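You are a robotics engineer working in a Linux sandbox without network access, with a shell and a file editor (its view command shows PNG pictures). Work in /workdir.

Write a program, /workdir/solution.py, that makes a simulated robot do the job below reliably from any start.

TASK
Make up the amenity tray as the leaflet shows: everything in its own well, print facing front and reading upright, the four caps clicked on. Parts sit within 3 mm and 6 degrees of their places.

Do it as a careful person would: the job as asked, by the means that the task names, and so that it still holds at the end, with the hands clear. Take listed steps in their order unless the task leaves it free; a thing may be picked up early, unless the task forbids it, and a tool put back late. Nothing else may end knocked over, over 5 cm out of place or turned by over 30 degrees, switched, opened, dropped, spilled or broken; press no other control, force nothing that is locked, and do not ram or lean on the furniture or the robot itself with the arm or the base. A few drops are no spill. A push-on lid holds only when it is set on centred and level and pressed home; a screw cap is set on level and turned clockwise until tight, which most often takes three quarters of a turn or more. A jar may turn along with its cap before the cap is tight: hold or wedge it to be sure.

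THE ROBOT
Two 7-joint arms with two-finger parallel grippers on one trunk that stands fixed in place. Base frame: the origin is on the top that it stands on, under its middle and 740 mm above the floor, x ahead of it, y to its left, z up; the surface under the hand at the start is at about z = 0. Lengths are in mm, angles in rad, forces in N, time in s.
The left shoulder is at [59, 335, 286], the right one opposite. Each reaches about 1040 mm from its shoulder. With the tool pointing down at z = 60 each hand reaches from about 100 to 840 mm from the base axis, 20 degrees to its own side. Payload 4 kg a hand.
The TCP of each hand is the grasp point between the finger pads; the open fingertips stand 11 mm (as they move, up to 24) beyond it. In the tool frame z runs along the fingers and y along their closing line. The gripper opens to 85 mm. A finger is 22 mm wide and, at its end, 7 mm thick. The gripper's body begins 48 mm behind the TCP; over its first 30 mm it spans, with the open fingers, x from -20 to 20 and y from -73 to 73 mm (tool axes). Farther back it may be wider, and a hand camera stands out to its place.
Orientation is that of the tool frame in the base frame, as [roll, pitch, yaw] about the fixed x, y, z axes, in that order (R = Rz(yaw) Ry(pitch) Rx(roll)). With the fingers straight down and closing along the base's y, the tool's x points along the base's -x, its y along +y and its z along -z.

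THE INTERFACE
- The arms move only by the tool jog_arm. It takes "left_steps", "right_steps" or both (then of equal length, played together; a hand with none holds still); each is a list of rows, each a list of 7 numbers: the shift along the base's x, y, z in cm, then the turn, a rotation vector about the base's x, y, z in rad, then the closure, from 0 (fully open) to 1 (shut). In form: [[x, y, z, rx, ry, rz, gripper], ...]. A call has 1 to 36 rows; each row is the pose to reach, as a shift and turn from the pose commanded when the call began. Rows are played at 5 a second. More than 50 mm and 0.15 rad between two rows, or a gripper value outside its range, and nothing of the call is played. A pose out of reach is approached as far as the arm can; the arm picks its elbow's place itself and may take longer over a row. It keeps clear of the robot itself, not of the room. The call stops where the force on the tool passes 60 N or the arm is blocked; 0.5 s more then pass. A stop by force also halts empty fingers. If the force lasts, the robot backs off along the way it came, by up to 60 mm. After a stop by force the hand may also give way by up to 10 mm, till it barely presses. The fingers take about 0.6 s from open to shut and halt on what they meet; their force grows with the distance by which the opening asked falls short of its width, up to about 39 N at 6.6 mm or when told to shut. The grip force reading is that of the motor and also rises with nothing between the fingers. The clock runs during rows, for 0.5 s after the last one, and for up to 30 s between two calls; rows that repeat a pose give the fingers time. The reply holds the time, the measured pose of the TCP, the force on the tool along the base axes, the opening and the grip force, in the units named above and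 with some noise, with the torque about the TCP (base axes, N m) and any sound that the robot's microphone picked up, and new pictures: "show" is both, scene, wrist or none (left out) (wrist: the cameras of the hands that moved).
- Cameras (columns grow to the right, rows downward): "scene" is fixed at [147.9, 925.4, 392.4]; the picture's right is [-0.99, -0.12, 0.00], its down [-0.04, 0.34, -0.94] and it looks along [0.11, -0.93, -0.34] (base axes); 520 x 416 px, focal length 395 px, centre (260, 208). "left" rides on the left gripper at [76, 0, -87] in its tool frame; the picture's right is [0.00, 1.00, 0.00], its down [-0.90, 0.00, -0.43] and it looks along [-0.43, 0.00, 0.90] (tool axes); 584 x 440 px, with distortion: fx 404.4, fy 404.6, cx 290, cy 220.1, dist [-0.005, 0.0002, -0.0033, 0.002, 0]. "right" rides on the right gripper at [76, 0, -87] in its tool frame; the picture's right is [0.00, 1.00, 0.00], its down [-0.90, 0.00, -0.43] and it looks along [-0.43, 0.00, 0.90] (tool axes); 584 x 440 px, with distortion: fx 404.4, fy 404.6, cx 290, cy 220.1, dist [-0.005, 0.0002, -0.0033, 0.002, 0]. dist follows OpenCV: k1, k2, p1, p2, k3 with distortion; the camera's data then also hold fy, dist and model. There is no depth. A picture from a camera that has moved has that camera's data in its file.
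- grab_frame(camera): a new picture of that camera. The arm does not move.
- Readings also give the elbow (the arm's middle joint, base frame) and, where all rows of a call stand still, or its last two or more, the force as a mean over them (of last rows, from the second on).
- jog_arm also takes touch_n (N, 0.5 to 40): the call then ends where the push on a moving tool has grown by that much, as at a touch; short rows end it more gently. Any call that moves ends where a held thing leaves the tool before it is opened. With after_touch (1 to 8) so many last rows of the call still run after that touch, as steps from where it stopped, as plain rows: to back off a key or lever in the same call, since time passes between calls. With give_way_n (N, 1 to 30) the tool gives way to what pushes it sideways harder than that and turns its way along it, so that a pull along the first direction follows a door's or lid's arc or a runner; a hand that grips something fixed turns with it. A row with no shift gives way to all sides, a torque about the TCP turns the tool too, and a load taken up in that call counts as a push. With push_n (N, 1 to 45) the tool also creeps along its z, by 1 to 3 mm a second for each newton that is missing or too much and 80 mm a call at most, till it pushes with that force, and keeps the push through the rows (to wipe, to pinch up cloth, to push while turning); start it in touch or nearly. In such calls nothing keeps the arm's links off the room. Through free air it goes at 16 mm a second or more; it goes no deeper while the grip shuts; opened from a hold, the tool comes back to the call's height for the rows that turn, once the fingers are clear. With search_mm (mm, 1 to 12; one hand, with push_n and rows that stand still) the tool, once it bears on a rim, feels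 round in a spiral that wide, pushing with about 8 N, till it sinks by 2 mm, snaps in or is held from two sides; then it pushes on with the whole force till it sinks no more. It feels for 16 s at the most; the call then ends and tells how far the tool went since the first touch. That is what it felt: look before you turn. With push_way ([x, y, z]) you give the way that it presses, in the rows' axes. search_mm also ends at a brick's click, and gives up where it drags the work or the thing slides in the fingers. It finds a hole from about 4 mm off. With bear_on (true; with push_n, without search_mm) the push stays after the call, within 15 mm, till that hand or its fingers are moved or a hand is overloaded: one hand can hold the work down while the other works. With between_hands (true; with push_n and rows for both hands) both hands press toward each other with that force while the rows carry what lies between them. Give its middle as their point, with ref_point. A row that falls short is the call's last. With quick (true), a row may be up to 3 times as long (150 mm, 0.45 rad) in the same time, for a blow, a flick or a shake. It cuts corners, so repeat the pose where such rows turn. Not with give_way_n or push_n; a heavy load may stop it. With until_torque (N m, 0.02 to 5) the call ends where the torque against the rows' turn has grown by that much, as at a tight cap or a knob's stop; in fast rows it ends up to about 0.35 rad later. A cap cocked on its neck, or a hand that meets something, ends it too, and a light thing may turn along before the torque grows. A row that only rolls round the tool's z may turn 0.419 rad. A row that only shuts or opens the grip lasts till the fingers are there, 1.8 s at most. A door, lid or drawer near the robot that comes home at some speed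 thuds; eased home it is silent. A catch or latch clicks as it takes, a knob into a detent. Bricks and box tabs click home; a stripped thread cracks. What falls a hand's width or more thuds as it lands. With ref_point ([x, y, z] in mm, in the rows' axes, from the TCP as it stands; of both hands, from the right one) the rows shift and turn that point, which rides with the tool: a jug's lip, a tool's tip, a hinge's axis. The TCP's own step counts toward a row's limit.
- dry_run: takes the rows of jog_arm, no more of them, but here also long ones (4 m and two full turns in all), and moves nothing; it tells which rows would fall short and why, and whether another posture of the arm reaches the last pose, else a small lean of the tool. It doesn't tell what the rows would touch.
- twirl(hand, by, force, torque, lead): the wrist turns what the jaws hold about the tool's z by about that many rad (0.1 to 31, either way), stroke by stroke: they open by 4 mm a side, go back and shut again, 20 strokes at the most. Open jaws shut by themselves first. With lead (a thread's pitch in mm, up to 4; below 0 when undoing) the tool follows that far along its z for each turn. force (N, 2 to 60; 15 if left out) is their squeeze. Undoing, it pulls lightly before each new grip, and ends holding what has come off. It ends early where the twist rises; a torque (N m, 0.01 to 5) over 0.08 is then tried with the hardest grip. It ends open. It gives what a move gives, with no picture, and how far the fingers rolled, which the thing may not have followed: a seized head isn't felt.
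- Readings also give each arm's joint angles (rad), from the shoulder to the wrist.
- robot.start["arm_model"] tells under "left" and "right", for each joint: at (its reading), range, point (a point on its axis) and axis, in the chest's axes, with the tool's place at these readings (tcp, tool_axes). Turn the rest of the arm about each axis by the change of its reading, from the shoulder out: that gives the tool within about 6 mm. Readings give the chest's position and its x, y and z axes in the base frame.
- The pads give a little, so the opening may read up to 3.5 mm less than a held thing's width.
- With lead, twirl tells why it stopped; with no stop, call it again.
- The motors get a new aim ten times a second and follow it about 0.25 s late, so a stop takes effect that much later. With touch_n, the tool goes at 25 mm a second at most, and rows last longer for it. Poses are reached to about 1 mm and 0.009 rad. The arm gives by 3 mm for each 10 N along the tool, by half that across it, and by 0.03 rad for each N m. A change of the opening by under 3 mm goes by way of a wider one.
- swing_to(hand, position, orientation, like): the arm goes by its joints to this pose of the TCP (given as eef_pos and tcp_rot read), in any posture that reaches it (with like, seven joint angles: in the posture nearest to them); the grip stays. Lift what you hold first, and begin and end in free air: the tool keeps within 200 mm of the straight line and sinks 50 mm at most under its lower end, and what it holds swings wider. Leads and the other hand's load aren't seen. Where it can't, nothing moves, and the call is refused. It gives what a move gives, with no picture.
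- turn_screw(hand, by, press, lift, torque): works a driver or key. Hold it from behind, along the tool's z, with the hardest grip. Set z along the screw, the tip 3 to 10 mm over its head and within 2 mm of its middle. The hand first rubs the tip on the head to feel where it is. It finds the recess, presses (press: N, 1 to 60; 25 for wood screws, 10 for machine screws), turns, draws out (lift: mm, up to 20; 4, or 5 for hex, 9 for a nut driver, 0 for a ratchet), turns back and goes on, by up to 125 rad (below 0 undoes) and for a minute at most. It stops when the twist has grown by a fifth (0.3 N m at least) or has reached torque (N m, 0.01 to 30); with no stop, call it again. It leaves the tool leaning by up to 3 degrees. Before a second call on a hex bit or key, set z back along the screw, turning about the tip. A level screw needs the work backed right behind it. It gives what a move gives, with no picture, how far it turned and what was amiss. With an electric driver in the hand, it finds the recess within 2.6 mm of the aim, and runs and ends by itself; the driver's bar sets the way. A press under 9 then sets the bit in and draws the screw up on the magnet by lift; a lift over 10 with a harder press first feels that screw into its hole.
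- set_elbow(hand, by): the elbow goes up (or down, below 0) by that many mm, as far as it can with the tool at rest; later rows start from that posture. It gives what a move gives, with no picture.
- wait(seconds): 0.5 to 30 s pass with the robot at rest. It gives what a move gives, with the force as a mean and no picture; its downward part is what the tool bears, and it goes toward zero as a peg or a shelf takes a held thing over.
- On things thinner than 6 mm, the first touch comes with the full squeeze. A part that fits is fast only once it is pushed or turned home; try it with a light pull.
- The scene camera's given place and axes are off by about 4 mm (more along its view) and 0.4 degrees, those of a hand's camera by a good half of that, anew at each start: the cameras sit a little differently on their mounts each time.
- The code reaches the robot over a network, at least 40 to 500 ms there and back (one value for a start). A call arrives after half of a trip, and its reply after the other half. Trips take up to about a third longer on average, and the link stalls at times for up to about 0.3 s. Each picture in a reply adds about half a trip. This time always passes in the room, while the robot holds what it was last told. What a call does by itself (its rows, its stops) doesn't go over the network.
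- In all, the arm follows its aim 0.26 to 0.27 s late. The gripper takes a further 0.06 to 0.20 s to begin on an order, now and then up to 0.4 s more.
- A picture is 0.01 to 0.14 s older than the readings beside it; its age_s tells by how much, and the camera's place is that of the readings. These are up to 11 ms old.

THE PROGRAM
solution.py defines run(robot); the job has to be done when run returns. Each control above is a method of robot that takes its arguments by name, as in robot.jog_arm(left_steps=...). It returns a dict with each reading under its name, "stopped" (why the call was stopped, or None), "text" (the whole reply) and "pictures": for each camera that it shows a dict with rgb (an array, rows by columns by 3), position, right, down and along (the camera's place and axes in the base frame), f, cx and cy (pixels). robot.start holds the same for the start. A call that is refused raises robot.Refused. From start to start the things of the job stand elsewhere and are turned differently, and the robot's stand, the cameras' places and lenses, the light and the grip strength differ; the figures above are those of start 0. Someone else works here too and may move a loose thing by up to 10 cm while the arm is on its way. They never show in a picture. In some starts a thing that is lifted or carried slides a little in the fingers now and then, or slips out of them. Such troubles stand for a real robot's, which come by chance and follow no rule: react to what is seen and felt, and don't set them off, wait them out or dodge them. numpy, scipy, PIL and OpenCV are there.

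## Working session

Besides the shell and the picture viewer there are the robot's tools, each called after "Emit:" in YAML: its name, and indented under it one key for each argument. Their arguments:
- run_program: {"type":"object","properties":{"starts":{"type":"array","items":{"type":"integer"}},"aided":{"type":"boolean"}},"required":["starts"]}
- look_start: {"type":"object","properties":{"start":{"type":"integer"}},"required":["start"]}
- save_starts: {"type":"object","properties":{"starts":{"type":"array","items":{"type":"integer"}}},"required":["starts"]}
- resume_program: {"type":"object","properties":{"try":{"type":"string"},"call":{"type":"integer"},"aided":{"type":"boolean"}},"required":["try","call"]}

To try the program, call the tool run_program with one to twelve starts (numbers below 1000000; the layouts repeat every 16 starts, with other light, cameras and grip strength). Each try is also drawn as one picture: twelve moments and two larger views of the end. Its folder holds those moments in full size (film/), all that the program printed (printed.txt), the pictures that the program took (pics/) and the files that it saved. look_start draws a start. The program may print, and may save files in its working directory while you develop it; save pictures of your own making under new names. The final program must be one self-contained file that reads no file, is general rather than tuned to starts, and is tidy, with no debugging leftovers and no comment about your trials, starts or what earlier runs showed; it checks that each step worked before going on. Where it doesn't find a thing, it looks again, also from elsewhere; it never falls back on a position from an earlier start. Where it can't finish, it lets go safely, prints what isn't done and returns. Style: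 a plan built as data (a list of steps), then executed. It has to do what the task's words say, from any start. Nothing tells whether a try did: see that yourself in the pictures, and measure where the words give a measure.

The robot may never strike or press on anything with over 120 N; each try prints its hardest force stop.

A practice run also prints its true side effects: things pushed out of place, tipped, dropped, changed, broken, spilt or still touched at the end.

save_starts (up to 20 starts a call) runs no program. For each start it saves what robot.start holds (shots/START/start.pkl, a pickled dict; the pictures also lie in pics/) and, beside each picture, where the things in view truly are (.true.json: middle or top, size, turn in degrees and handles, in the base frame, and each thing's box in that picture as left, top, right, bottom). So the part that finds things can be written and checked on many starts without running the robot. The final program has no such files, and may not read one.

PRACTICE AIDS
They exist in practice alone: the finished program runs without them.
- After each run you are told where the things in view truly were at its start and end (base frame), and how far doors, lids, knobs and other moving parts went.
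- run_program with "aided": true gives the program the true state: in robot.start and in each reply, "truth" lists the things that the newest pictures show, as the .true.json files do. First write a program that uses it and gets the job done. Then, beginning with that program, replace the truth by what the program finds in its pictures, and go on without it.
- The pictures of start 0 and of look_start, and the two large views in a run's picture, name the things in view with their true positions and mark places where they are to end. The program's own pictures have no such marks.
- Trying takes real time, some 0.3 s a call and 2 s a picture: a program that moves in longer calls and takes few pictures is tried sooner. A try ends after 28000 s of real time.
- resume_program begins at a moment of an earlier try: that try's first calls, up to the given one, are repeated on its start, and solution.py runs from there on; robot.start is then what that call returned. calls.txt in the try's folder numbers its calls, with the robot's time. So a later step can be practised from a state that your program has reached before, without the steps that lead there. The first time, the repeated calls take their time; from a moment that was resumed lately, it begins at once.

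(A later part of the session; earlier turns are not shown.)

View /workdir/v/caps028.png

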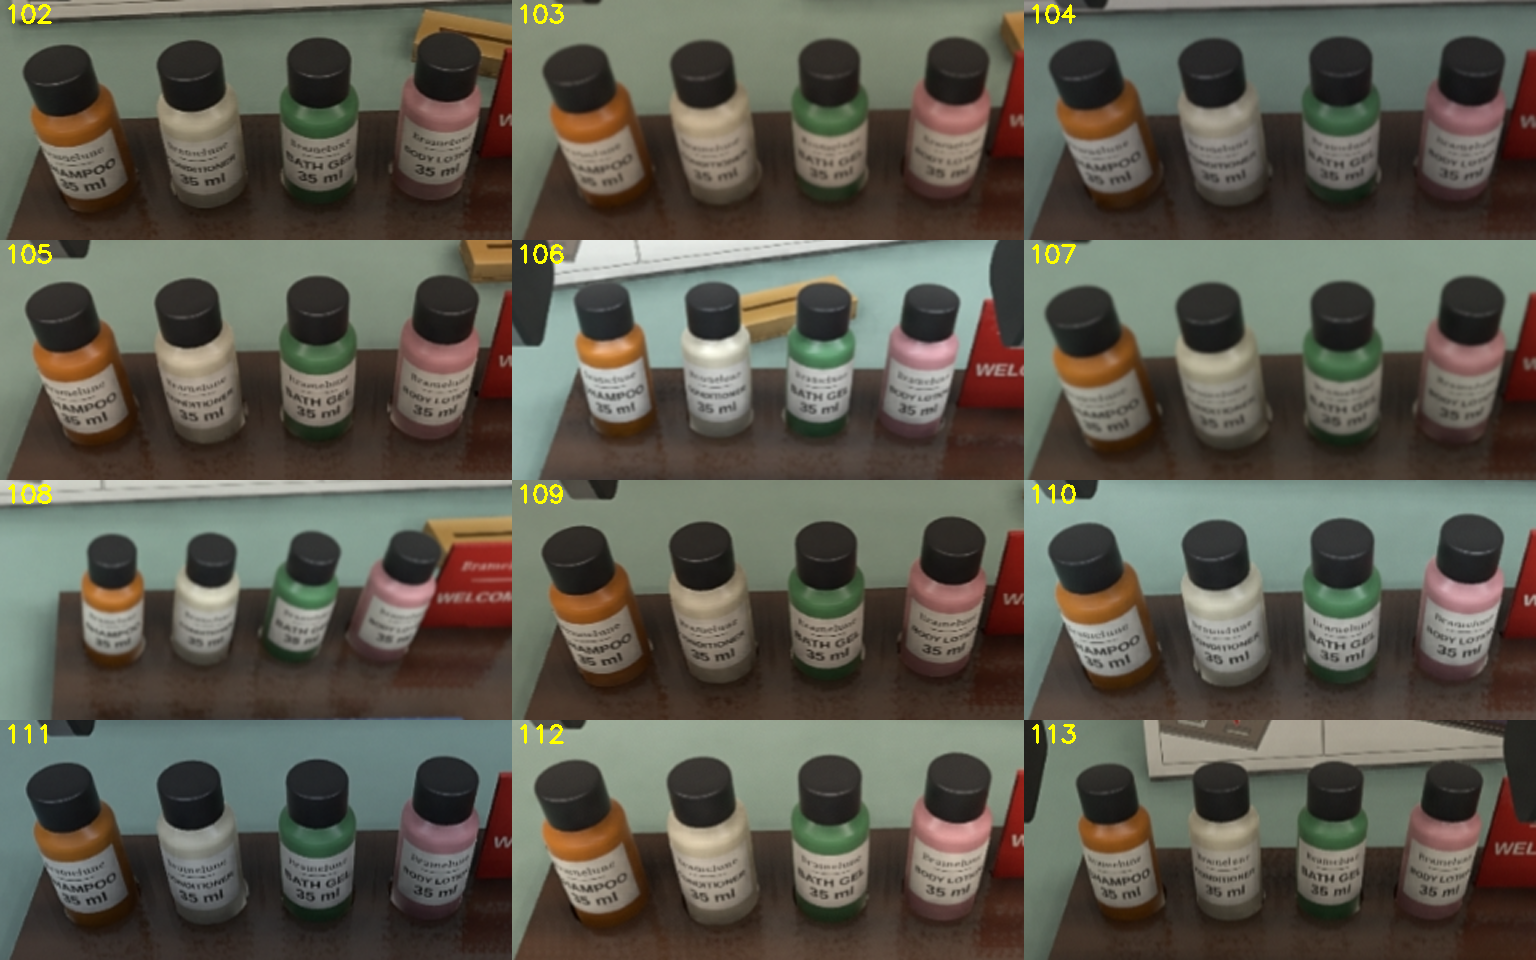

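View /workdir/v/a.png

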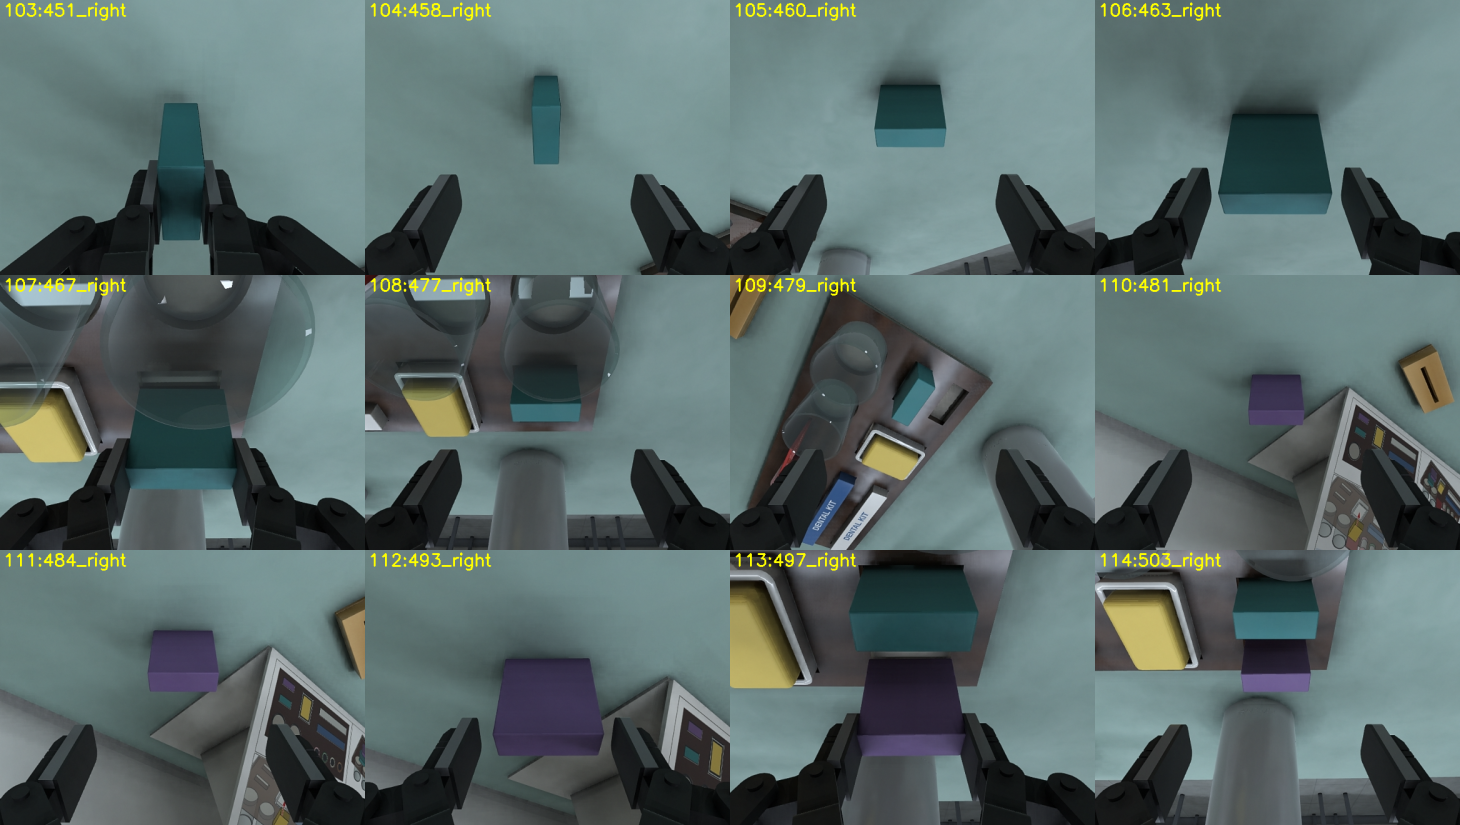

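```bash
cd /workdir && md5sum solution.py runs/028_start1*/solution.py | cut -c1-32 | sort | uniq -c; grep -nE "open\(|imread|imwrite|pickle|truth|\.save|trial run|start [0-9]" solution.py; grep -n "print(" solution.py | grep -v "read_print\|look_at_print"; sed -n 1,24p solution.py
```

```text
     13 63dc1dcd3d08b675594f670dbe288001
2010:                print(f"{part.name}: {trouble}")
2035:        print(f"Stopped: {trouble}")
2037:    print(f"Not done: {', '.join(undone)}." if undone else "The tray is made up.")
"""Make up the amenity tray as the leaflet shows.

The hand cameras are calibrated on the tray, the parts are found by colour and
fitted by their edges, and each one is then picked up, measured in the hand, set
into its well and checked. Lengths are in mm, angles in rad, poses are 4 x 4.
"""
import itertools
from contextlib import suppress
from dataclasses import dataclass, field, replace
from functools import cached_property, lru_cache

import cv2
import numpy as np
from scipy import ndimage
from scipy.cluster.vq import kmeans2
from scipy.optimize import least_squares
from scipy.spatial import ConvexHull
from scipy.spatial.transform import Rotation

# ------------------------------------------------------------------ geometry

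X, Y, Z = np.eye(3)
DOWN = np.diag([-1.0, 1.0, -1.0, 1.0])
```

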